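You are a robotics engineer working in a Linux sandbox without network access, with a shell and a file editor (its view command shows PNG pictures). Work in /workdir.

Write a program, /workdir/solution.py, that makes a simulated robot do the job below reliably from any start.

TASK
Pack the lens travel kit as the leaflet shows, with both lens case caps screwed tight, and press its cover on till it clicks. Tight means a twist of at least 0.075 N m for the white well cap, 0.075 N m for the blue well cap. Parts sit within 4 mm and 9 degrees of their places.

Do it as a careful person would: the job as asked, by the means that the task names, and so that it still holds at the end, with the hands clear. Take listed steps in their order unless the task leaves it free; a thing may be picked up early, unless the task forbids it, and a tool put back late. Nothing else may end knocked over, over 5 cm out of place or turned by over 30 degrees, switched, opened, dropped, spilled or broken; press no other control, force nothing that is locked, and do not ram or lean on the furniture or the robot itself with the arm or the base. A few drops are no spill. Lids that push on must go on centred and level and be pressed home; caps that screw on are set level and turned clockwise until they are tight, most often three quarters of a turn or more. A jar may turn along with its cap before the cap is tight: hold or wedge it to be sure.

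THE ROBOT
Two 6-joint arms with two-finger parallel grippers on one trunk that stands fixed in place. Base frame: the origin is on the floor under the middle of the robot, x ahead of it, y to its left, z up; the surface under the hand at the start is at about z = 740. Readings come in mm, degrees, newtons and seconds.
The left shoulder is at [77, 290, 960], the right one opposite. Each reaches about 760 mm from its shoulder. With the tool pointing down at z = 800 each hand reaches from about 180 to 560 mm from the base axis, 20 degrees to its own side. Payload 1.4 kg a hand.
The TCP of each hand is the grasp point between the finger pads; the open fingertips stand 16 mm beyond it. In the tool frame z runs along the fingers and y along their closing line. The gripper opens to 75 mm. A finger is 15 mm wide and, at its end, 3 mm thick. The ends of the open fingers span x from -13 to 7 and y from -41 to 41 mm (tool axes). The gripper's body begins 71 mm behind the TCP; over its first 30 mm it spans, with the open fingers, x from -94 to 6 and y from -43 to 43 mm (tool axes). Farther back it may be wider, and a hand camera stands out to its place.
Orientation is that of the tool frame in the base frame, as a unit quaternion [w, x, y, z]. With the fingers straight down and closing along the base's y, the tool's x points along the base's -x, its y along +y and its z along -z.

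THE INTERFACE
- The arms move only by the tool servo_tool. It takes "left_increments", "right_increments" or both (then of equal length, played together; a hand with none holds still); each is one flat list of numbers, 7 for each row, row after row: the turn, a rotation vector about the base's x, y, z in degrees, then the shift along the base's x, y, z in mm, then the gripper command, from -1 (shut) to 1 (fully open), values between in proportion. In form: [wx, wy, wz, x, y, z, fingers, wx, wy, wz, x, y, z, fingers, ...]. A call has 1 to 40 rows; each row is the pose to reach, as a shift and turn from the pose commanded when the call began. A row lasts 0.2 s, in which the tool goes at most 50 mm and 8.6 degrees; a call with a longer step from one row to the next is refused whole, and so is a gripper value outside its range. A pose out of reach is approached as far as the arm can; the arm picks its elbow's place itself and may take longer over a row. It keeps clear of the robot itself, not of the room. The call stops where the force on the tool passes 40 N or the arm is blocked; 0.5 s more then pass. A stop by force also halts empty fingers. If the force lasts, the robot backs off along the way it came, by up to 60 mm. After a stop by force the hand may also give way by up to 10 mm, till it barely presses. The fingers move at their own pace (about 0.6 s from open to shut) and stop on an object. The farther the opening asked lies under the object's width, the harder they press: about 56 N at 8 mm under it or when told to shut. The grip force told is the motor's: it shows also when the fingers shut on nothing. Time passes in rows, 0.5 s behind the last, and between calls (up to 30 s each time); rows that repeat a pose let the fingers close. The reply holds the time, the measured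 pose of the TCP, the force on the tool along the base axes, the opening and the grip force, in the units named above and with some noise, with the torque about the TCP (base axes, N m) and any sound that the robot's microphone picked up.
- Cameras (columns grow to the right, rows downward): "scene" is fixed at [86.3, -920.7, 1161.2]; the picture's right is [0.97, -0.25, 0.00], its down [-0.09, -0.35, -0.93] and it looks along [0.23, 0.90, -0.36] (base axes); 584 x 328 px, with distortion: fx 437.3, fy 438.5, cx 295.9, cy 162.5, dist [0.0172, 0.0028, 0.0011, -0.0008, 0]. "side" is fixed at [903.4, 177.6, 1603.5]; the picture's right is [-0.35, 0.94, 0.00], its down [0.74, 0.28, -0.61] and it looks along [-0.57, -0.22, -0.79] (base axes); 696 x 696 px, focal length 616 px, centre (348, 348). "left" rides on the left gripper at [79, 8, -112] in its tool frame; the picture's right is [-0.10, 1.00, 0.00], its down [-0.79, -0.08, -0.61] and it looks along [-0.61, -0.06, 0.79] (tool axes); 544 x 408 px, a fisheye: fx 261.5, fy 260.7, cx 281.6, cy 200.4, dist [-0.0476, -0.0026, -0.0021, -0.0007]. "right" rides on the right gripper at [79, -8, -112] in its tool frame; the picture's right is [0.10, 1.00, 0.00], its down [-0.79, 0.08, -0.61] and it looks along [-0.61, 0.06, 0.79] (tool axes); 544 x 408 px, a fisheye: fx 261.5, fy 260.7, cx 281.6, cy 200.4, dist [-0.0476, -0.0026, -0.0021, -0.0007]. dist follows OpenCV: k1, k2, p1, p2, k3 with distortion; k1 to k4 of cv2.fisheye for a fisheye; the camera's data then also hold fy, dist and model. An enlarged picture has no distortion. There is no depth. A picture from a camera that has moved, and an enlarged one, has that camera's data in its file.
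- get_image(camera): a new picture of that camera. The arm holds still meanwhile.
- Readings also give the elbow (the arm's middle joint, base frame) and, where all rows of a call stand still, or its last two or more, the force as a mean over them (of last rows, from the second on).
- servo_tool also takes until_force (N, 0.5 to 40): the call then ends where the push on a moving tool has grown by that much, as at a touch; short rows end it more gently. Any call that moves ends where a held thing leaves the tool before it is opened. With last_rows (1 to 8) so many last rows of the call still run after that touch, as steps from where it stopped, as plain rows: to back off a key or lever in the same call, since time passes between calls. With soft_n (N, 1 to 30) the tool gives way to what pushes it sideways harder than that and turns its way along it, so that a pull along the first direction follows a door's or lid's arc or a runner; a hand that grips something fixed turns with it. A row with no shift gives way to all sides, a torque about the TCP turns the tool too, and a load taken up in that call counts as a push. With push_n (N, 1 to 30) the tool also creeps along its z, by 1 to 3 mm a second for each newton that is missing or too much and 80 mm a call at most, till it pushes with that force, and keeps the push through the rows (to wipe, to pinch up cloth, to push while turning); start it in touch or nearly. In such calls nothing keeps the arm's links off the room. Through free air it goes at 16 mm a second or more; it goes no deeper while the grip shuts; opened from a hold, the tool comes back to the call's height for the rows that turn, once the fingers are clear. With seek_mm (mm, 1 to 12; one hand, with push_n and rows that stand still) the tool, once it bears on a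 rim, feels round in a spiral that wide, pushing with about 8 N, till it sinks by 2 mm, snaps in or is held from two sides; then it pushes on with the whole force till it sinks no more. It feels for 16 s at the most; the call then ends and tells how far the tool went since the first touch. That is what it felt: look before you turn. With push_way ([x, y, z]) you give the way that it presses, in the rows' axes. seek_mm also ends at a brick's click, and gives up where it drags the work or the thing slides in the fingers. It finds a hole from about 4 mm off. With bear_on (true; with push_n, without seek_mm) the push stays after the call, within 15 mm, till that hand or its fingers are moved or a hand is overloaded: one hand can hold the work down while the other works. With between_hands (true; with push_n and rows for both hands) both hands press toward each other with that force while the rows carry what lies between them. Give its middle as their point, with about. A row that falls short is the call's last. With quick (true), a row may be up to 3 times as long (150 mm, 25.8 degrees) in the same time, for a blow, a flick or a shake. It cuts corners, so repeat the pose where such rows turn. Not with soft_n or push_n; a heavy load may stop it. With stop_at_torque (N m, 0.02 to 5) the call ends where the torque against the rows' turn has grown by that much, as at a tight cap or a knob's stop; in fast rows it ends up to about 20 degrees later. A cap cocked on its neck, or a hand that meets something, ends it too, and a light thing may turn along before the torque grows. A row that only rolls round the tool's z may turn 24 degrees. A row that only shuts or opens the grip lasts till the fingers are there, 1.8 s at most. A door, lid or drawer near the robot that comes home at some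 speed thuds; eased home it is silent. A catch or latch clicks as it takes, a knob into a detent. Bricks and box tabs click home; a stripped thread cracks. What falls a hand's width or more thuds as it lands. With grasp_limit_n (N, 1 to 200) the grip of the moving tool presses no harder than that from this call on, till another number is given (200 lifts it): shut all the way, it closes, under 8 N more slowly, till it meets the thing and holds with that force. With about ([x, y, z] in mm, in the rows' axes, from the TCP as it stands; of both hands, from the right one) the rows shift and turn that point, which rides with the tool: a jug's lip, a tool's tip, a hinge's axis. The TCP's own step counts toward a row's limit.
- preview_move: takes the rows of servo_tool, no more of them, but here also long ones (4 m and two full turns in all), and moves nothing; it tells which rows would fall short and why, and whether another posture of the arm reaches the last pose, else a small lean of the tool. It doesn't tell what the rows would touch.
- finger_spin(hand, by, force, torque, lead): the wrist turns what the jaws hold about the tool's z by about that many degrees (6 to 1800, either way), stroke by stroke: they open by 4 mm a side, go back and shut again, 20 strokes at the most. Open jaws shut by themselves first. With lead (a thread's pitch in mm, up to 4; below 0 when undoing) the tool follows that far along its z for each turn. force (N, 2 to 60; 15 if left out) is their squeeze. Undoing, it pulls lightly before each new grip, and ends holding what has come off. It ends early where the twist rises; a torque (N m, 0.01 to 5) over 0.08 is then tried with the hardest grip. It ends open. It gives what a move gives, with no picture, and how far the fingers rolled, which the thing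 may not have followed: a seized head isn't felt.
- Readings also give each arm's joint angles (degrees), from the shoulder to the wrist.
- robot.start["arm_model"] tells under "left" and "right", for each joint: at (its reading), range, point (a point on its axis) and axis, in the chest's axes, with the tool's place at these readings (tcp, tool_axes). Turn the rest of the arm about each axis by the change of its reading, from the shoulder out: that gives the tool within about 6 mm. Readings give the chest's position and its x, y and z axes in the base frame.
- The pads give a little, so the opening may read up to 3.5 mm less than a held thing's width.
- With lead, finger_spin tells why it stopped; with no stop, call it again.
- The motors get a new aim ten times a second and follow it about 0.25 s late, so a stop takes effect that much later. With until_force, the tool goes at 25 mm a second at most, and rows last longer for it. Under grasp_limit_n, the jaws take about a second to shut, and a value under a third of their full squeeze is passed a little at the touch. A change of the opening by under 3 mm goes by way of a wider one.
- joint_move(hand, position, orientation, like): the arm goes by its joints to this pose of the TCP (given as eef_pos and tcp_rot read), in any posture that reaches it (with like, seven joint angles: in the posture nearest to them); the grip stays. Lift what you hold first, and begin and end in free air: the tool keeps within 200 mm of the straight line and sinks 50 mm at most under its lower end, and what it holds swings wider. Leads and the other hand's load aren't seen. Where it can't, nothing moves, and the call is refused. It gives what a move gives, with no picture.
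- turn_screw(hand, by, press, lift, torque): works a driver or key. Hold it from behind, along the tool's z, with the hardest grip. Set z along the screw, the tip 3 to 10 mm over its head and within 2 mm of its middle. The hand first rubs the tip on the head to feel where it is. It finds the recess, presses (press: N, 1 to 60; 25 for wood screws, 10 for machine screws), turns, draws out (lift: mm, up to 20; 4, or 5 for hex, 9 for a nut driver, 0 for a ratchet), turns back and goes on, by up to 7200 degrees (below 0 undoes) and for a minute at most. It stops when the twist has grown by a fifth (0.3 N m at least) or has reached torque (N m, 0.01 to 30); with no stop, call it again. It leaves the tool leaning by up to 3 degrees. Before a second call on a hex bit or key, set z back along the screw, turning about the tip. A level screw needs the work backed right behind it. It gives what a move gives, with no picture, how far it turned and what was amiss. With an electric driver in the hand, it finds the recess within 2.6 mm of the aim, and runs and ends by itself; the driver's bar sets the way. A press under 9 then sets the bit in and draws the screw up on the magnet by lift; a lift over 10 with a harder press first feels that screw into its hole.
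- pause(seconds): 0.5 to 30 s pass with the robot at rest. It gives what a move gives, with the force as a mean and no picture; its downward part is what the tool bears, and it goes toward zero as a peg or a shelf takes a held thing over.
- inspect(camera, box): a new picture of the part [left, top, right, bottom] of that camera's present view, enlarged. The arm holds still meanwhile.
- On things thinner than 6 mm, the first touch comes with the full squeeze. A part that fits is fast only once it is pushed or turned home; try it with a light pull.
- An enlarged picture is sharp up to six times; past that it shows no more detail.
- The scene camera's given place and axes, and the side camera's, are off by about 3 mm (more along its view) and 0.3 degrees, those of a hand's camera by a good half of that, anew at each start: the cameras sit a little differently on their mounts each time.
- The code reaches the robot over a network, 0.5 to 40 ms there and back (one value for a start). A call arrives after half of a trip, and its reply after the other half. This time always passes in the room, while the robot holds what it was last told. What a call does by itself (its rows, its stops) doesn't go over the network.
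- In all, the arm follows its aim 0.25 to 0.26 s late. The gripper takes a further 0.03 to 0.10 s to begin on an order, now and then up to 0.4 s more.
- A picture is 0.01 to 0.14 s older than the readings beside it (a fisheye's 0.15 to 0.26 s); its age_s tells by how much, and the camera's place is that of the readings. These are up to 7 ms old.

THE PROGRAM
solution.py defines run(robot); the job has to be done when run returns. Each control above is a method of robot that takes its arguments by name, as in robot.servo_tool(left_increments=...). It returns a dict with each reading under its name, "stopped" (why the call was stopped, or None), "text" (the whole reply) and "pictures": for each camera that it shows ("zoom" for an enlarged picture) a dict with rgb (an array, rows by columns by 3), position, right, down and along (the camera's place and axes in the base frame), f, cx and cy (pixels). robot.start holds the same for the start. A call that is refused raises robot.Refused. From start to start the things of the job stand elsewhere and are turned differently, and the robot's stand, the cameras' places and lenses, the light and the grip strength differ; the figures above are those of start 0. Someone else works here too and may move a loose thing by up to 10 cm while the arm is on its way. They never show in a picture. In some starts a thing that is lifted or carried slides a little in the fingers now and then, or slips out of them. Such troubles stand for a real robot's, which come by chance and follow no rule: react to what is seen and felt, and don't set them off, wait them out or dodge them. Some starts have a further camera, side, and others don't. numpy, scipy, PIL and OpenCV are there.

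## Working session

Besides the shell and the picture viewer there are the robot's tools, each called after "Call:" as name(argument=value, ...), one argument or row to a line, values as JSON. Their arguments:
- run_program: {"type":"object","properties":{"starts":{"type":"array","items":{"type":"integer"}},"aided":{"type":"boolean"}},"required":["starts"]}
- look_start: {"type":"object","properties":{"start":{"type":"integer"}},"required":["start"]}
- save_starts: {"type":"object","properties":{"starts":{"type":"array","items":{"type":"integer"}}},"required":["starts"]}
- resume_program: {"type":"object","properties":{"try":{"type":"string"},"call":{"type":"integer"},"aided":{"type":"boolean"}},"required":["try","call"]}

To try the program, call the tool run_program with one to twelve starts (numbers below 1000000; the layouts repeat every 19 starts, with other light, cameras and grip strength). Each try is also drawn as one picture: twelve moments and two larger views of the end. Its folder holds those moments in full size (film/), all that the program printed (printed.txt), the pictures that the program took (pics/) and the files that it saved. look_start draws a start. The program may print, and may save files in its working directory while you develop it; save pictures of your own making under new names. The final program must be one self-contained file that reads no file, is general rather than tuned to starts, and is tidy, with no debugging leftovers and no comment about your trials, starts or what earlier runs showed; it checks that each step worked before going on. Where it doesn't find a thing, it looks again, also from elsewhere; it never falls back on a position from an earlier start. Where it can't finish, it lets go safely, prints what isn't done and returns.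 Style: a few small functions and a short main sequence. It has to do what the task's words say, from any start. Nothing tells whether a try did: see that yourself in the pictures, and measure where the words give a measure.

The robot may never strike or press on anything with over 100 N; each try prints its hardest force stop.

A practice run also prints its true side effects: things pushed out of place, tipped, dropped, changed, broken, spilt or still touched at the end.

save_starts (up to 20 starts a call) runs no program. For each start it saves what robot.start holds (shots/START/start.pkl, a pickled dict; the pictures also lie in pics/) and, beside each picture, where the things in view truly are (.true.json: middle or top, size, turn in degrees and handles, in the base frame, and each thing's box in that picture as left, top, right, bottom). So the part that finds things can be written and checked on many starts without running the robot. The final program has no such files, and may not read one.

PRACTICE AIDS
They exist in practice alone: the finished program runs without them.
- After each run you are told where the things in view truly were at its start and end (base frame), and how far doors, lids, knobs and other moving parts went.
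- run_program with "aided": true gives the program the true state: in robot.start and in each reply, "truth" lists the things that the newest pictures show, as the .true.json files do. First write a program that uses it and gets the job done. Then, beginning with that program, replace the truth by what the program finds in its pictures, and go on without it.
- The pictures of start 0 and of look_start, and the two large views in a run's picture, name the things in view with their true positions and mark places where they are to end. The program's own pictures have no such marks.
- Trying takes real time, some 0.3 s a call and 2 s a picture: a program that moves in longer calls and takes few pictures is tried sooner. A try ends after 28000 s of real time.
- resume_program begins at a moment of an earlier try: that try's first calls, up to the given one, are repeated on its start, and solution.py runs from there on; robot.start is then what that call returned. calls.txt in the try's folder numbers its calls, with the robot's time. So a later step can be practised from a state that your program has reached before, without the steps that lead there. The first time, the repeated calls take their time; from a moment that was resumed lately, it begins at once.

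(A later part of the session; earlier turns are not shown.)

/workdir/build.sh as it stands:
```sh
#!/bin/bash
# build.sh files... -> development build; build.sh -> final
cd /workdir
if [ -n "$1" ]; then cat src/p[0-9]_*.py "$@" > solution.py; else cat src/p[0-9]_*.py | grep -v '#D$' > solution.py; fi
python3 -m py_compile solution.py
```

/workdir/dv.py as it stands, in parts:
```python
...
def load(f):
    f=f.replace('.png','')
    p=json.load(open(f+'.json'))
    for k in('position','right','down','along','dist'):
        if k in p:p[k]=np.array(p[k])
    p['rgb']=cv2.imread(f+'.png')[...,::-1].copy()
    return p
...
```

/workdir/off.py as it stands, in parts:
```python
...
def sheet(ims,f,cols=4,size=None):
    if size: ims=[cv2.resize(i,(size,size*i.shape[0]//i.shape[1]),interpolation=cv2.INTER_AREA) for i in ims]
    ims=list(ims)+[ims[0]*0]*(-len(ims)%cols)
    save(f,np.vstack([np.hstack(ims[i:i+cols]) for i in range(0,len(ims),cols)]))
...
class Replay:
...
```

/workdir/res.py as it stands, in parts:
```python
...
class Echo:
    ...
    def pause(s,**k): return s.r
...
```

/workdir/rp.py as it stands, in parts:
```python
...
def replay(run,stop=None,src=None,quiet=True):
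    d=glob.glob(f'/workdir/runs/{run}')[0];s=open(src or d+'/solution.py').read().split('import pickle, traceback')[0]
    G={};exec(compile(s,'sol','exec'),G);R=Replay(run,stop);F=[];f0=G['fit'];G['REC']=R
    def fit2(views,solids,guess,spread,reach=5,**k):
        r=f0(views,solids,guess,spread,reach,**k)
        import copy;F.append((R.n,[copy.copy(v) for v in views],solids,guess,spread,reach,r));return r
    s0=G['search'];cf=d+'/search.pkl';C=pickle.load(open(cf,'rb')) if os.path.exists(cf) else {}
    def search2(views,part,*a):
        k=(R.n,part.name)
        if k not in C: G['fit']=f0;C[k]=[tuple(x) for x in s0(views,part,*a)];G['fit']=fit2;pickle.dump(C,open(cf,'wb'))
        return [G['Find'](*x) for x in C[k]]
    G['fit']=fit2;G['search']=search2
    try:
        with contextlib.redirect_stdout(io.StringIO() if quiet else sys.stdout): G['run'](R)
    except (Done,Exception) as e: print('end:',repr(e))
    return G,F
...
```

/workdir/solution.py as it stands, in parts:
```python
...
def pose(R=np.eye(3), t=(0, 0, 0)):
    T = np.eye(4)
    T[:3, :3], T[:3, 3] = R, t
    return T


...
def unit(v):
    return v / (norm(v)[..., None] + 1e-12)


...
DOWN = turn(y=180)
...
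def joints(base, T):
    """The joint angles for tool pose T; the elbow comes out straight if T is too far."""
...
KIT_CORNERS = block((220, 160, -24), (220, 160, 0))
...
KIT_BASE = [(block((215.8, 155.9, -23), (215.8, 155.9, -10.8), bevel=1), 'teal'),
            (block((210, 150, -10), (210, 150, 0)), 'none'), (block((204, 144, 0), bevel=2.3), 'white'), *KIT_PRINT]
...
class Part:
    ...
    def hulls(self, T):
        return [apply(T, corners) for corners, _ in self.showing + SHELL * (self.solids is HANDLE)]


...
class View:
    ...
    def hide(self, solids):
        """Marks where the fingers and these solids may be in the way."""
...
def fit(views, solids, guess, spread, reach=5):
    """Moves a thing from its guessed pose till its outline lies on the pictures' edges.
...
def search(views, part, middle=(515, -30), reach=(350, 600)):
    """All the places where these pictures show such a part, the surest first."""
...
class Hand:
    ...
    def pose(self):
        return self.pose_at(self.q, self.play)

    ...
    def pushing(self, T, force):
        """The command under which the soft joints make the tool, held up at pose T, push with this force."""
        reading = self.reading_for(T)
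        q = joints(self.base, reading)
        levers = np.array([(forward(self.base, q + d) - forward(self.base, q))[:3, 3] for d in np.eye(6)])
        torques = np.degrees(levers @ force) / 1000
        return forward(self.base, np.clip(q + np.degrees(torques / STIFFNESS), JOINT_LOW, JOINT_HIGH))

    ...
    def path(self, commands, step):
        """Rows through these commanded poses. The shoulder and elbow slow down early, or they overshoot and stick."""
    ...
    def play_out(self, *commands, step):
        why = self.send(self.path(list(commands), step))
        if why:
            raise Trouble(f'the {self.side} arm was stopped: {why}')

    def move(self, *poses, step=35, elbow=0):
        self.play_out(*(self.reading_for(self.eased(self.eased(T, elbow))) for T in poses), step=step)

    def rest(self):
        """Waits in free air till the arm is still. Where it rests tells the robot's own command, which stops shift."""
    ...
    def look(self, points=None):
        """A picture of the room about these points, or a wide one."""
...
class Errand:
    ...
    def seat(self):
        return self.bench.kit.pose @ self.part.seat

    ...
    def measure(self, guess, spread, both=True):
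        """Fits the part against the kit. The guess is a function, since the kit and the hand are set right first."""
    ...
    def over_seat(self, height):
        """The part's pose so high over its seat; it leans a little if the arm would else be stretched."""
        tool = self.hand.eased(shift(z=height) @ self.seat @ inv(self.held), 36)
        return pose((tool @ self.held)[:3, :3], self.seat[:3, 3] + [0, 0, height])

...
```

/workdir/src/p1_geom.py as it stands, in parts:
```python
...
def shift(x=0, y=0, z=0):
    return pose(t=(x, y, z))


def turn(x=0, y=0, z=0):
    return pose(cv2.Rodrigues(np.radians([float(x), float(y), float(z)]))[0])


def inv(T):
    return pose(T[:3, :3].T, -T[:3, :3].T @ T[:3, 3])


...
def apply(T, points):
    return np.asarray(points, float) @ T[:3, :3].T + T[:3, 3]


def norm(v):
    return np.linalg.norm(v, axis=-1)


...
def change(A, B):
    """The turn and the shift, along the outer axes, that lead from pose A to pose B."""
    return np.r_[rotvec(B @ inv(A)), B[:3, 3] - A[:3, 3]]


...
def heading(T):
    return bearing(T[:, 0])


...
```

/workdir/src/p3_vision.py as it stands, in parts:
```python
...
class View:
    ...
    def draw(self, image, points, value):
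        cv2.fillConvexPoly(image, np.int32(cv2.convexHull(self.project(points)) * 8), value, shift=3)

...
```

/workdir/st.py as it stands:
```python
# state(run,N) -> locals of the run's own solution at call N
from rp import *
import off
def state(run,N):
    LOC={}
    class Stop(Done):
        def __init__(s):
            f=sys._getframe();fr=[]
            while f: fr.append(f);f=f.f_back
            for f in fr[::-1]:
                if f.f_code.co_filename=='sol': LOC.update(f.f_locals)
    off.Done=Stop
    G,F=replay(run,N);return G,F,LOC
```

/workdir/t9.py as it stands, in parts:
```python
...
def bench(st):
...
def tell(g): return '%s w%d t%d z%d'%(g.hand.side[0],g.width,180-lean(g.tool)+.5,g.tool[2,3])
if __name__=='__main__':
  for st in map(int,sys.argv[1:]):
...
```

View /workdir/tmp/s.png

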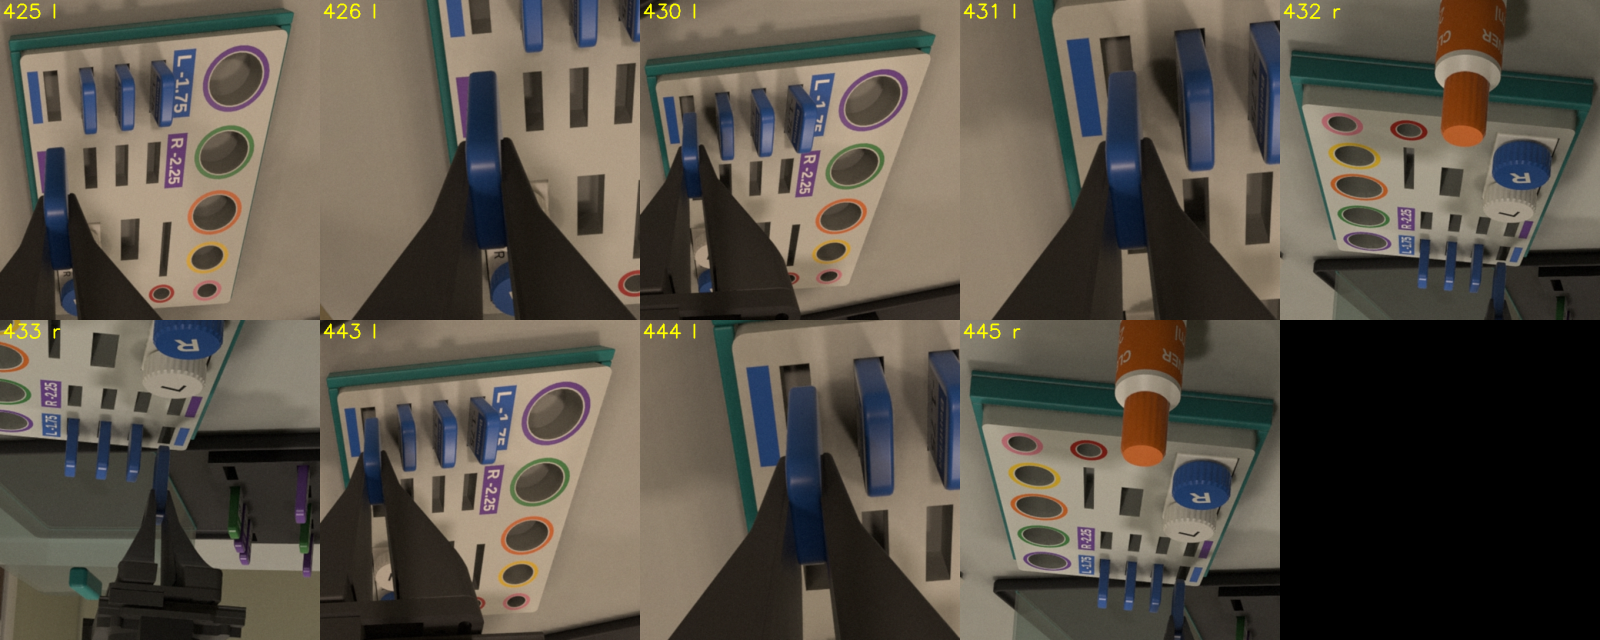

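```bash
cd /workdir && cat > pk.py <<'E'
# pk.py run : kinematic estimate of the held part against the truth, before and after each peck -> tmp/pk_run.pkl
from rp import *
run=sys.argv[1]
d=f'/workdir/runs/{run}';s=open(d+'/solution.py').read().split('import pickle, traceback')[0]
G={};exec(compile(s,'sol','exec'),G);R=Replay(run);G['REC']=R
cf=d+'/search.pkl';C=pickle.load(open(cf,'rb')) if os.path.exists(cf) else {};s0=G['search']
def search2(v,p,*a):
    k=(R.n,p.name)
    if k not in C: C[k]=[tuple(x) for x in s0(v,p,*a)];pickle.dump(C,open(cf,'wb'))
    return [G['Find'](*x) for x in C[k]]
G['search']=search2
OUT=[];E_=G['Errand'];pk=E_.peck;sh=E_.sight_held
def note(e,tag,**k):
    h,p=e.hand,e.part;r=R.L[R.n][2]
    OUT.append(dict(n=R.n,tag=tag,name=p.name,side=h.side,part=h.pose@e.held,held=e.held,tool=h.pose,kit=e.bench.kit.pose,seat=p.seat,size=p.size,q=h.q,qc=joints(h.base,h.command),play=h.play,truth=r.get('truth'),force=r.get(h.side+'_force'),drift=h.drift,reading=h.reading,**k))
def pk2(e,aim,*a):
    note(e,'hover');r=pk(e,aim,*a);note(e,'peck',aim=aim);return r
E_.peck=pk2
lg=E_.let_go
def lg2(e): note(e,'home');lg(e);note(e,'left')
E_.let_go=lg2
try:
    with contextlib.redirect_stdout(io.StringIO()): G['run'](R)
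except (Done,Exception) as e: print('end:',repr(e))
pickle.dump(OUT,open(f'tmp/pk_{run}.pkl','wb'))
E
export OMP_NUM_THREADS=1; time (echo 45 54 46 41| xargs -n1 -P2 -I{} echo {} ; printf '%s\n' 45 54 | xargs -P2 -I{} python3 pk.py 031_start{}); (printf '%s\n' 46 41 55 49 43 42 53 44 51 | nohup xargs -P1 -I{} python3 pk.py 031_start{} > tmp/pk.log 2>&1 &)
```

```text
45 54 46 41xargs: warning: options --max-args and --replace/-I/-i are mutually exclusive, ignoring previous --max-args value

real	2m33.576s
user	4m42.943s
sys	0m0.829s
```

```bash
cd /workdir && cat > pv.py <<'E'
# pv.py run a b : est vs truth from pk.py
from off import *
np.set_printoptions(precision=1,suppress=True,linewidth=200,sign=' ',floatmode='fixed')
def rows(run):
    O=pickle.load(open(f'tmp/pk_{run}.pkl','rb'));K=None
    for o in O:
        tr=o['truth'];tr=tr.get('things',tr) if isinstance(tr,dict) else tr
        k=[t for t in tr if 'kit' in t['name']]
        if k: K=shift(*k[0]['centre'][:2],764)@turn(z=k[0]['yaw'])
        c=apply(o['part'],[0,0,o['size'][2]/2]);t=min(tr,key=lambda t:norm(np.array(t['centre'])-c))
        S=o['kit']@shift(*o['seat'][:3,3]);o['est']=apply(inv(S),c);o['true']=apply(inv(S),t['centre']);o['t']=t;o['K']=K;o['foot']=(inv(S)@o['part'])[:3,3];o['S']=S
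        yield o
if __name__=='__main__':
    for o in rows(sys.argv[1]):
        if int(sys.argv[2])<=o['n']<=int(sys.argv[3]):
            print(o['n'],o['tag'][:4],o['side'][0],'foot',o['foot'],'est',o['est'],'true',o['true'],'tilt',o['t'].get('tilt'),'yaw %.0f'%((o['t'].get('yaw',0)-heading(o['kit'])+90)%180-90),'dq',o['q']-o['qc'],'K',change(o['kit'],o['K'])[2:5] if o['tag']=='left' else '')
E
python3 pv.py 031_start45 315 470
```

```text
335 hove l foot [  0.9   0.3  28.6] est [  1.1   0.2  51.6] true [-4.9  4.6 51.0] tilt 1 yaw -0 dq [-0.3 -0.2  0.0  0.1 -0.2 -0.1] K 
336 peck l foot [-0.2 -2.7  3.0] est [-0.2 -2.5 26.0] true [-6.5  3.1 25.0] tilt 1 yaw 1 dq [-0.0 -0.2 -0.2 -0.7  0.7 -0.1] K 
337 home l foot [-0.2 -2.2  0.4] est [-0.1 -2.1 23.4] true [-6.5  3.1 23.0] tilt 1 yaw 1 dq [ 0.0 -1.2 -0.1  0.2  0.6 -0.2] K 
340 left l foot [ 1.1 -6.4 31.5] est [ 1.1 -6.1 54.5] true [-5.3  2.4 23.0] tilt 0 yaw 1 dq [-0.1  0.6  0.8 -0.8  0.1 -0.2] K [ 0.8  5.5  4.4]
365 hove l foot [ 1.5 -1.8 30.2] est [ 2.0 -1.9 53.2] true [-6.9  2.9 52.0] tilt 2 yaw 0 dq [-0.1 -0.2  0.1  0.1 -0.2 -0.2] K 
366 peck l foot [-0.0  2.5 17.0] est [-0.2  2.3 40.0] true [-8.3  7.7 40.0] tilt 3 yaw 0 dq [ 0.3 -1.7 -1.2  0.9  1.3  0.2] K 
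369 hove l foot [  0.6   0.9  27.4] est [  0.4   0.8  50.4] true [-6.8  6.1 49.0] tilt 3 yaw 0 dq [ 0.0 -0.1 -0.2  0.2  0.2 -0.0] K 
370 peck l foot [ 0.9 -3.6  2.4] est [ 0.9 -3.3 25.4] true [-5.9  3.2 24.0] tilt 3 yaw 0 dq [-0.1 -0.1  0.0 -0.8  0.6 -0.3] K 
371 home l foot [ 1.2 -2.1  0.5] est [ 1.2 -1.9 23.5] true [-5.9  3.2 23.0] tilt 3 yaw 0 dq [-0.2 -1.0 -0.4  0.6  0.4 -0.4] K 
374 left l foot [ 2.1 -6.1 34.8] est [ 2.0 -5.7 57.8] true [-4.9  3.5 23.0] tilt 0 yaw 0 dq [ 0.0  0.3  1.0 -0.9  0.1  0.0] K [ 0.3  5.8  3.9]
399 hove l foot [  2.5   0.1  30.4] est [  3.2   0.1  53.4] true [-2.6  5.1 53.0] tilt 1 yaw -0 dq [-0.1 -0.1 -0.1  0.2 -0.1 -0.1] K 
400 peck l foot [-0.1  2.2 16.5] est [-0.0  2.2 39.5] true [-5.3  7.4 40.0] tilt 3 yaw -0 dq [-0.1 -1.6 -1.4  1.2  0.7 -0.0] K 
403 hove l foot [ 0.9 -0.3 26.9] est [ 0.9 -0.2 49.9] true [-3.5  4.8 49.0] tilt 2 yaw -0 dq [-0.1 -0.1 -0.2  0.3  0.0 -0.0] K 
404 peck l foot [-0.2 -2.3  2.8] est [-0.1 -2.0 25.8] true [-5.1  3.2 25.0] tilt 2 yaw 1 dq [ 0.0  0.1 -0.2 -1.0  0.4 -0.3] K 
405 home l foot [-0.4 -1.4  0.0] est [-0.4 -1.2 23.0] true [-5.4  4.2 23.0] tilt 2 yaw 1 dq [ 0.1 -0.7 -0.8  0.8  0.4 -0.2] K 
408 left l foot [-0.2 -3.8 33.3] est [-0.3 -3.2 56.3] true [-4.2  3.5 23.0] tilt 0 yaw 1 dq [ 0.0  0.9  0.2 -0.5  0.1  0.0] K [ 1.0  5.9  4.1]
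433 hove l foot [  2.8   1.6  27.5] est [  1.1   1.7  50.4] true [-3.0  6.8 50.0] tilt 0 yaw -0 dq [-0.0  0.2 -0.4  0.1  0.0  0.1] K 
434 peck l foot [-0.7  1.5 16.5] est [-0.5  1.4 39.5] true [-4.5  8.4 40.0] tilt 5 yaw 1 dq [-0.3 -1.6 -1.1  1.1 -1.9 -0.0] K 
437 hove l foot [  0.4   0.4  26.8] est [  0.5   0.3  49.8] true [-3.0  6.8 49.0] tilt 4 yaw -0 dq [-0.1 -0.1 -0.0  0.1 -0.1  0.1] K 
438 peck l foot [-0.0  2.2 16.8] est [  0.2   2.1  39.8] true [-3.6  8.7 40.0] tilt 5 yaw 1 dq [-0.4 -1.6 -1.3  1.1 -1.9 -0.2] K 
446 hove l foot [  0.8   2.0  24.8] est [  0.7   2.0  47.8] true [-3.1  6.8 48.0] tilt 5 yaw 1 dq [-0.2  0.3 -0.4  0.1 -0.3 -0.2] K 
447 peck l foot [-1.0  0.8 16.0] est [-0.9  0.7 39.0] true [-4.3  7.4 40.0] tilt 6 yaw 1 dq [-0.0 -1.8 -0.9  0.9 -1.7 -0.1] K 
450 hove l foot [-1.2 -1.2 26.2] est [-1.1 -1.2 49.2] true [-4.7  5.2 49.0] tilt 5 yaw 1 dq [-0.0 -0.1  0.0  0.2 -0.1 -0.0] K 
451 peck l foot [-1.2  0.2 15.9] est [-1.1  0.2 38.9] true [-5.3  7.2 40.0] tilt 6 yaw 1 dq [ 0.0 -1.6 -1.1  1.3 -1.6  0.0] K 
458 hove l foot [-3.5  1.9 26.2] est [-3.6  2.0 49.2] true [-7.2  6.6 48.0] tilt 6 yaw 1 dq [ 0.1  0.4 -0.4 -0.0 -0.3  0.2] K 
459 peck l foot [  0.2   0.3  17.4] est [  0.3   0.1  40.4] true [-2.2  7.0 40.0] tilt 7 yaw 1 dq [-0.3 -2.0 -1.0  1.1 -1.8 -0.4] K 
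462 hove l foot [  2.0   0.5  25.0] est [  1.9   0.6  48.0] true [-2.2  7.0 46.0] tilt 6 yaw 1 dq [ 0.1  0.1 -0.2  0.1  0.2 -0.1] K 
463 peck l foot [-0.1  5.6 17.5] est [  0.1   5.1  40.5] true [-3.6 11.8 41.0] tilt 7 yaw 1 dq [-0.2 -2.0 -0.9  0.3 -1.9 -0.1] K 
470 hove l foot [  1.6   1.3  23.8] est [  1.4   1.3  46.8] true [-1.9  6.1 46.0] tilt 6 yaw 1 dq [ 0.0  0.3 -0.2 -0.1 -0.0 -0.1] K 
```

```bash
cd /workdir && cat off.py | head -60; cat > q.py <<'E'
from st import *
G,F,LOC=state('031_start45',434)
F=[f for f in F if 430<=f[0]<=433]
for f in F: print(f[0],f[-1].support,f[-1].count,change(f[3],f[-1].pose).round(2),np.sqrt(np.diag(f[-1].covariance)).round(2))
sheet(draw([F[0],F[1],F[-1]],2),'tmp/s.png',2,800)
print(LOC['hand'].mount_error[:3,3])
E
python3 q.py
```

```text
# offline helpers
from dv import *
import time,sys,os
for _f in sorted(glob.glob('/workdir/src/p[0-9]_*.py')): exec(compile(open(_f).read(),_f,'exec'))
class Fake:
    def __init__(s,start): s.start=start
    def inspect(s,**k): return {'pictures':{'zoom':s.pic}}
def survey_views(st):
    L=pickle.load(open(f'/workdir/runs/009_start{st}/log.pkl','rb'))
    rb=Fake(pickle.load(open(f'/workdir/shots/{st}/start.pkl','rb')))
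    H={s:Hand(rb,s) for s in('left','right')}; W=[];Z=[]
    for s,r,p,k in L:
        H[s].note(r); rb.pic=p; W.append(H[s].look())
        if k: rb.pic=k; Z.append(H[s].look())
    return list(H.values()),W,Z
def show(view,items,scale=1):
    im=cv2.resize(np.uint8(np.clip(view.raw/view.hand.white*215,0,255)),None,fx=scale,fy=scale,interpolation=cv2.INTER_CUBIC)
    for c in cv2.findContours(view.free,cv2.RETR_LIST,cv2.CHAIN_APPROX_SIMPLE)[0]: cv2.polylines(im,[np.int32(c*scale)],True,(255,140,0),1)
    for solids,T in items:
        X=outline(view,solids,T)[0]
        for u in (view.project(apply(T,X))+.5)*scale-.5: cv2.circle(im,(int(round(u[0])),int(round(u[1]))),1 if scale>1 else 0,(255,0,0) if solids is KIT_PRINT else (0,255,0),-1)
    return im
def sheet(ims,f,cols=4,size=None):
    if size: ims=[cv2.resize(i,(size,size*i.shape[0]//i.shape[1]),interpolation=cv2.INTER_AREA) for i in ims]
    ims=list(ims)+[ims[0]*0]*(-len(ims)%cols)
    save(f,np.vstack([np.hstack(ims[i:i+cols]) for i in range(0,len(ims),cols)]))
class _H: pass
def shot_view(s):
    h=_H();h.q=None;h.play=0;h.gap=s['gap'];h.white=s['white'];h.mount=inv(s['tool'])@s['pose'];h.pose_at=lambda *a:s['tool'];h.side=s['side']
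    return View(h,dict(rgb=s['raw'],f=s['f'],cx=s['centre'][0]+.5,cy=s['centre'][1]+.5))
def tri(V,U):
    A=np.zeros((3,3));b=np.zeros(3)
    for v,u in zip(V,U):
        if u is None: continue
        d=unit(v.rays(np.array(u,float)));P=np.eye(3)-np.outer(d,d);A+=P;b+=P@v.pose[:3,3]
    return np.linalg.solve(A,b)
def plan_view(v,T,w,h,s):
    x,y=np.meshgrid((np.arange(int(w*s))+.5)/s-w/2,h/2-(np.arange(int(h*s))+.5)/s)
    return np.uint8(np.clip(sample(v.raw,v.project(apply(T,np.dstack([x,y,0*x]))))/v.hand.white*215,0,255))
def scatter(x,y,r,size=400,ry=None,txt=''):
    ry=ry or r;im=np.full((size,size,3),255,np.uint8)
    for t in np.linspace(0,size-1,9).astype(int): im[t]=225;im[:,t]=225
    im[size//2]=150;im[:,size//2]=150
    for a,b in zip(x,y): cv2.circle(im,(int((a/r+1)*size/2),int((1-b/ry)*size/2)),2,(200,0,0),-1)
    cv2.putText(im,'%s +-%g,%g'%(txt,r,ry),(4,14),0,.5,(0,0,0));return im
def read_pose(r, side):
    w, x, y, z = r[side + '_tcp_rot']
    return pose(Rotation.from_quat([x, y, z, w]).as_matrix(), r[side + '_eef_pos'])
def read_log(run):
    d=glob.glob(f'/workdir/runs/{run}')[0]
    return [l for f in sorted(glob.glob(d+'/log[0-9]*.pkl')) for l in pickle.load(open(f,'rb'))]
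def unpack(r):
    r=dict(r)
    if 'pictures' in r: r['pictures']={c:dict(p,rgb=cv2.imdecode(p['rgb'],1)) for c,p in r['pictures'].items()}
    return r
class Done(BaseException): pass
class Replay:
    Refused=type('Refused',(Exception,),{})
    def __init__(s,run,stop=None,lenient=False): s.L=read_log(run); s.start=unpack(s.L[0][2]); s.n=0; s.stop=stop or len(s.L)-1; s.lenient=lenient
    def __getattr__(s,name):
end: Stop()
430 0.9856512141280354 893 [ 0.06  0.04  0.11  0.12  0.9  -0.01] [0.07 0.16 0.05 0.05 0.1  0.16]
432 0.9807037457434733 864 [ 0.    0.   -0.03 -0.07 -0.32  0.32] [0.05 0.06 0.05 0.15 0.45 0.21]
433 0.967391304347826 89 [-3.62  1.31 -0.04 -0.54 -0.94  2.2 ] [0.72 0.38 0.1  0.11 0.24 0.22]
433 0.9347826086956522 86 [-4.19  1.51 -0.05 -0.61 -1.02  2.14] [0.68 0.37 0.1  0.11 0.24 0.22]
[ 1.2  -0.56  1.74]
```

View /workdir/tmp/s.png

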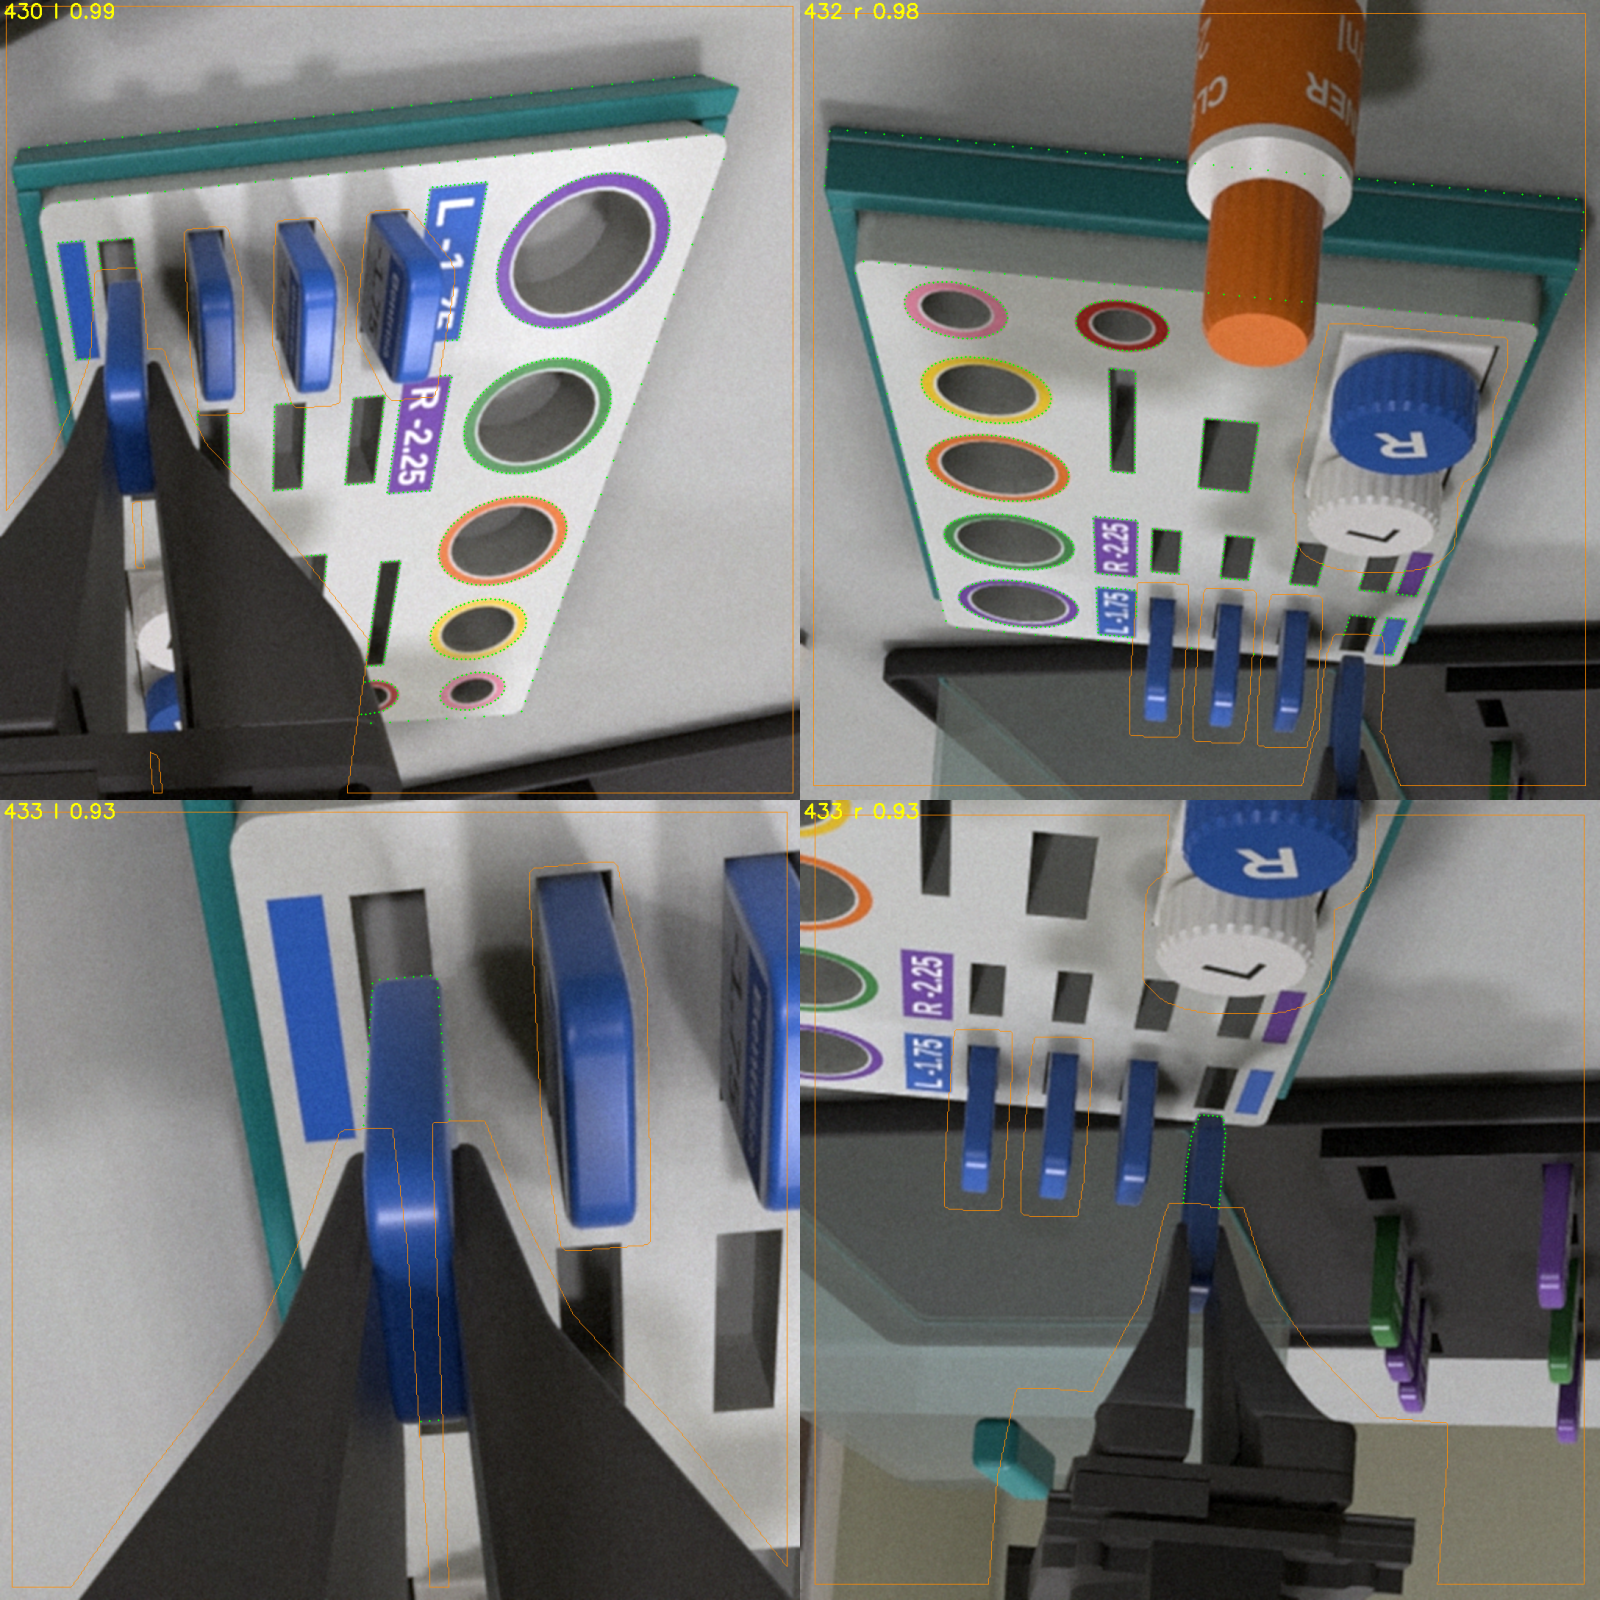

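```bash
cd /workdir; cat res.py; sed -n 428,440p runs/031_start45/calls.txt | cut -c1-120; python3 pv.py 031_start54 660 690; grep -c "peck \[ *0 *-1\]" runs/031_*/printed.txt | tr '\n' ' '; cat tmp/pk.log
```

```text
# res.py run call files... : builds a solution.py that continues from that call with the bench's state
from rp import *
import base64,subprocess,zlib
run,N=sys.argv[1],int(sys.argv[2]);LOC={}
class Stop(Done):
    def __init__(s):
        f=sys._getframe();fr=[]
        while f: fr.append(f);f=f.f_back
        for f in fr[::-1]:
            if f.f_code.co_filename=='sol': LOC.update(f.f_locals)
import off;off.Done=Stop
G,F=replay(run,N)
b=[v for v in LOC.values() if type(v).__name__=='Bench'][0]
pl=lambda v:np.array(v).tolist() if isinstance(v,np.ndarray) else v
def attrs(o,skip): return {k:v for k,v in vars(o).items() if k not in skip}
for h in b.hands: h.lens={k:v for k,v in h.lens.items() if k!='rgb'}
S=dict(hands=[attrs(h,('robot','reply')) for h in b.hands],kit=attrs(b.kit,('hands',)),parts=[{k:v for k,v in vars(p).items() if k in('pose','packed','showing','seat','lying')} for p in b.parts+b.spares],
  bench=attrs(b,('hands','kit','parts','spares','views','finds','robot')),held=LOC.get('held'))
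open('tmp/state.py','w').write('''

def restore(robot):
    import pickle,base64,zlib
    S=pickle.loads(zlib.decompress(base64.b64decode(%r)));robot.start['pictures']={h['side']:h['lens'] for h in S['hands']};b=Bench(robot);b.kit=Kit(b.hands,np.eye(4));vars(b.kit).update(S['kit']);vars(b).update(S['bench'])
    for o,d in zip(b.hands+b.parts+b.spares,S['hands']+S['parts']): vars(o).update(d)
    return b,S['held']
'''%base64.b64encode(zlib.compress(pickle.dumps(S))))
subprocess.run(['./build.sh','tmp/state.py',*sys.argv[3:],'rec.py'])

class Echo:
    Refused=Replay.Refused
    def __init__(s,L,n):
        s.start=s.r=unpack([l for l in L[:n+1] if 'time' in l[2]][-1][2]);s.T={k:read_pose(s.r,k) for k in('left','right')};s.pic=unpack([l for l in L[:n+1] if l[0]=='inspect'][-1][2])
    def inspect(s,**k): return s.pic
    def pause(s,**k): return s.r
    def servo_tool(s,**k):
        s.r=dict(s.r)
        for side in s.T:
            if side+'_increments' in k:
                R=np.reshape(k[side+'_increments'],(-1,7));P=[s.T[side]]+[changed(s.T[side],r[:6]) for r in R]
                assert max(norm(change(a,b)[:3]) for a,b in zip(P,P[1:]))<8.6 and len(R)<=40
                s.T[side]=T=P[-1];x,y,z,w=Rotation.from_matrix(T[:3,:3]).as_quat();s.r[side+'_eef_pos']=T[:3,3].tolist();s.r[side+'_tcp_rot']=[w,x,y,z]
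        return s.r
G={};exec(compile(open('solution.py').read().split('import pickle, traceback')[0],'new','exec'),G);E=Echo(read_log(run),N);E.n=0;G['REC']=E
try:
    with contextlib.redirect_stdout(io.StringIO()) as o: G['run'](E)
except G['Trouble'] as e: print('smoke trouble',e)
print('smoke ok',o.getvalue()[:200])
428 693.7 s servo_tool
429 694.7 s pause
430 694.7 s inspect
431 694.8 s inspect
432 694.8 s inspect
433 694.9 s inspect
434 701.8 s servo_tool
435 703.2 s servo_tool
436 705.1 s servo_tool
437 706.1 s pause
438 713.0 s servo_tool
439 714.4 s servo_tool
440 716.4 s servo_tool
675 hove l foot [  2.4   1.6  27.3] est [  2.4   1.3  55.8] true [  8.4  26.8  32.0] tilt 0 yaw 0 dq [ 0.1  0.0 -0.1 -0.2 -0.1  0.1] K 
676 peck l foot [  2.4   0.8  18.4] est [  2.2   0.5  46.9] true [  8.4  26.8  32.0] tilt 0 yaw 0 dq [-0.3 -2.0 -1.0  0.3 -0.4 -0.2] K 
679 hove l foot [ 0.8 -1.0 26.9] est [ 0.7 -1.2 55.4] true [  8.4  26.8  32.0] tilt 0 yaw 0 dq [-0.1 -0.1  0.1 -0.1 -0.1 -0.0] K 
680 peck l foot [  2.1   1.8  18.3] est [  2.0   1.3  46.8] true [  8.4  26.8  32.0] tilt 0 yaw 0 dq [-0.4 -2.0 -1.0  0.2 -0.8 -0.2] K 
687 hove l foot [  2.0   0.7  26.0] est [  2.0   0.5  54.5] true [  8.5  26.8  32.0] tilt 0 yaw 0 dq [ 0.0  0.2 -0.3  0.0 -0.2  0.1] K 
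688 peck l foot [  2.9   1.5  17.9] est [  2.6   1.2  46.4] true [  8.5  26.8  32.0] tilt 0 yaw 0 dq [-0.0 -2.0 -0.9  0.1 -0.3  0.0] K 
runs/031_start41/printed.txt:19 runs/031_start42/printed.txt:8 runs/031_start43/printed.txt:1 runs/031_start44/printed.txt:8 runs/031_start45/printed.txt:30 runs/031_start46/printed.txt:0 runs/031_start49/printed.txt:2 runs/031_start51/printed.txt:5 runs/031_start52/printed.txt:0 runs/031_start53/printed.txt:10 runs/031_start54/printed.txt:29 runs/031_start55/printed.txt:14 
```

```bash
cd /workdir && python3 - <<'E'
s=open('res.py').read()
tail=s[s.index('class Echo:'):]
head='''# res.py run call files... : builds a solution.py that continues from that call; restore(robot) -> bench, errand
from st import *
import base64,subprocess,zlib
run,N=sys.argv[1],int(sys.argv[2]);cf=f'tmp/state_{run}_{N}.py'
if not os.path.exists(cf):
    OBJ={}
    class Stop(Done):
        def __init__(s):
            f=sys._getframe()
            while f:
                if f.f_code.co_filename=='sol':
                    for v in f.f_locals.values(): OBJ[type(v).__name__]=v
                f=f.f_back
    off.Done=Stop;G,F=replay(run,N);b=OBJ['Bench']
    for h in b.hands: h.lens={k:v for k,v in h.lens.items() if k!='rgb'};h.reply={}
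    names={id(v):k for k,v in G.items() if isinstance(v,(type,list,range,tuple)) and len(k)>2 and k[0]!='_'};names[id(b.hands[0].robot)]='REC'
    class P(pickle.Pickler):
        def persistent_id(s,o): return names.get(id(o))
    f=io.BytesIO();P(f).dump((b,OBJ.get('Errand')))
    open(cf,'w').write("""

def restore(robot):
    import pickle,base64,zlib,io
    class U(pickle.Unpickler):
        def persistent_load(s,k): return globals()[k]
    return U(io.BytesIO(zlib.decompress(base64.b64decode(%r)))).load()
"""%base64.b64encode(zlib.compress(f.getvalue())))
subprocess.run(['./build.sh',cf,*sys.argv[3:],'rec.py'])

'''
open('res.py','w').write(head+tail.replace("    def pause(","    def preview_move(s,**k): return s.r\n    def get_image(s,**k): return s.r\n    def pause("))
E
cat > e13.py <<'E'


def foot(e):
    h=e.hand;h.still=True;k=e.bench.kit.pose
    v=h.look(apply(k,KIT_CORNERS));v.hide([hull for p in e.bench.parts if p.packed for hull in p.hulls(k@p.seat)]+[apply(h.pose@e.held,c) for c,_ in e.part.showing])
    s=fit([v],KIT_BASE,k,[3,3,3,20,20,20],reach=4)
    return (inv(s.pose@e.part.seat)@v.tool@e.held)[:3,3],(inv(e.seat)@h.pose@e.held)[:3,3]
def staged(e,way,stages,every=True,step=3.5):
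    h=e.hand;depth=-e.part.seat[2,3];way=np.array(way,float)
    h.move(*(e.over_seat(depth+z)@inv(e.held) for z in(25,8)),step=12);h.rest()
    aim=e.over_seat(depth)
    def tool(depth,leaning,short):
        tilt=np.degrees(np.cross([0,0,1],1.4*leaning*way/e.part.size))
        return aim@shift(*-short*way)@shift(z=-depth)@turn(*tilt)@inv(e.held)
    print('PECK',way,'hover',*foot(e),'q',h.q.round())
    for *stage,on,down in stages:
        h.play_out(h.pushing(tool(*stage),aim[:3,:3]@(on*unit(way)-[0,0,down])),step=step)
        t,s=foot(e);print('  ',stage,on,down,'true',t,'est',s,'dq',(h.q-joints(h.base,h.command)).round(1))
    h.move(shift(z=5+(aim-h.pose@e.held)[2,3])@h.pose,step=6)
def probe(robot,h):
    for y in(-150,-330,-450):
        for spin in(0,60,-90):
            for z in(760,800,840,880):
                rows=[[*change(h.command,shift(x,y,z)@turn(z=spin)@DOWN),1] for x in range(330,130,-5)]
                try: t=robot.preview_move(right_increments=np.ravel(rows).tolist())['text']
                except robot.Refused as r: t='REFUSED'+str(r)
                print('PROBE',y,spin,z,t[:300].replace('\n','|'))
def run(robot):
    b,e=restore(robot)
    e.held=inv(e.hand.pose)@e.measure(lambda:e.hand.pose@e.held,[.5,3,.1,2,1,2]).pose
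    probe(robot,b.hands[0])
    S=[(-8,1,2.3,0,0),(6,1,2.3,0,.4),(6,1,0,3,1),(6,0,0,1.5,2.5),(7,0,0,0,4)]
    for w in(-1,-1,1,1): staged(e,[0,w,0],S)
    S=[(-8,1,4,0,0),(2,1,4,0,0),(6,1,4,0,0),(6,1,0,1,0),(6,1,0,2,0),(6,1,0,3,0),(6,1,0,4,0),(6,1,0,5,0),(3,1,0,5,0),(6,0,0,1.5,2.5)]
    for w in(-1,1): staged(e,[0,w,0],S)
    S=[(-8,2,4,0,0),(2,2,4,0,0),(6,2,4,0,0),(6,2,0,1,0),(6,2,0,2,0),(6,2,0,3,0),(6,2,0,4,0),(6,1,0,3,1),(6,0,0,1.5,2.5)]
    for w in(-1,-1): staged(e,[0,w,0],S)
E
time python3 res.py 031_start45 433 e13.py
```

```text
end: Stop()
smoke ok      kit left 0.00 0 [0. 0. 0. 0. 0. 0.]
     kit left 0.98 568 [  3.64   3.44   0.46 -60.12 178.2  -29.51]
     kit right 0.18 103 [-0.69 -0.4   0.   -1.   -3.93  2.71]
     seen 0.00 [42] [0. 0. 0. 
real	0m48.858s
user	0m48.085s
sys	0m0.582s
```

Call:
resume_program(
  try="031_start45",
  call=433,
  aided=true,
)

```text
start 45: the program ran to its end; ended at 822 s after 188 calls; force stops 0; side effects: kit lens blue is still touched; picture: runs/032_start45/film.png
truly, at the start (base frame, mm): travel kit base middle [414.0, 143.0, 752.0], turned -107.0 degrees; blue lens blister middle [343.0, 502.0, 769.0], turned -89.0 degrees; purple lens blister middle [344.0, 458.0, 769.0], turned -89.0 degrees; purple lens blister middle [344.0, 414.0, 769.0], turned -89.0 degrees; blue lens blister middle [346.0, 326.0, 769.0], turned -89.0 degrees; purple lens blister middle [291.0, 501.0, 769.0], turned -89.0 degrees; blue lens blister middle [292.0, 457.0, 769.0], turned -89.0 degrees; blue lens blister middle [293.0, 369.0, 769.0], turned -89.0 degrees; purple lens blister middle [294.0, 325.0, 769.0], turned -89.0 degrees; sealed solution bottle middle [413.0, -321.0, 775.0], turned 141.0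 degrees; sealed saline bottle middle [270.0, 39.0, 775.0], turned 85.0 degrees; sealed cleaner bottle middle [352.0, -17.0, 775.0], turned 174.0 degrees; sealed drops bottle middle [281.0, -264.0, 774.0], turned -46.0 degrees; tweezers tube middle [465.0, -183.0, 779.0], turned -90.0 degrees; lens wand middle [465.0, -248.0, 774.0], turned -90.0 degrees; pocket mirror middle [465.0, -103.0, 778.0], turned -90.0 degrees
truly, at the end (base frame, mm): travel kit base middle [422.0, 140.0, 752.0], turned -110.0 degrees; blue lens blister middle [452.0, 212.0, 770.0], turned -110.0 degrees; purple lens blister middle [344.0, 458.0, 769.0], turned -89.0 degrees; purple lens blister middle [345.0, 414.0, 769.0], turned -89.0 degrees; blue lens blister middle [387.0, 235.0, 788.0], turned -106.0 degrees; purple lens blister middle [291.0, 501.0, 769.0], turned -89.0 degrees; blue lens blister middle [433.0, 219.0, 770.0], turned -110.0 degrees; blue lens blister middle [414.0, 225.0, 770.0], turned -110.0 degrees; purple lens blister middle [295.0, 325.0, 769.0], turned -89.0 degrees; sealed solution bottle middle [413.0, -321.0, 775.0], turned 141.0 degrees; sealed saline bottle middle [270.0, 39.0, 775.0], turned 85.0 degrees; sealed cleaner bottle middle [352.0, -17.0, 775.0], turned 174.0 degrees; sealed drops bottle middle [281.0, -264.0, 774.0], turned -46.0 degrees; tweezers tube middle [465.0, -183.0, 779.0], turned -90.0 degrees; lens wand middle [465.0, -248.0, 774.0], turned -90.0 degrees; pocket mirror middle [465.0, -103.0, 778.0], turned -90.0 degrees









































































































































































































































































































































































































































































































































































































































































































































































































































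
































































































































































































































































































































































































































































































































































































































































































































































































































































































































































































































































































































































































































































































































































































































































































































































































































































































































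calls 188 real 311 cpu 7
```

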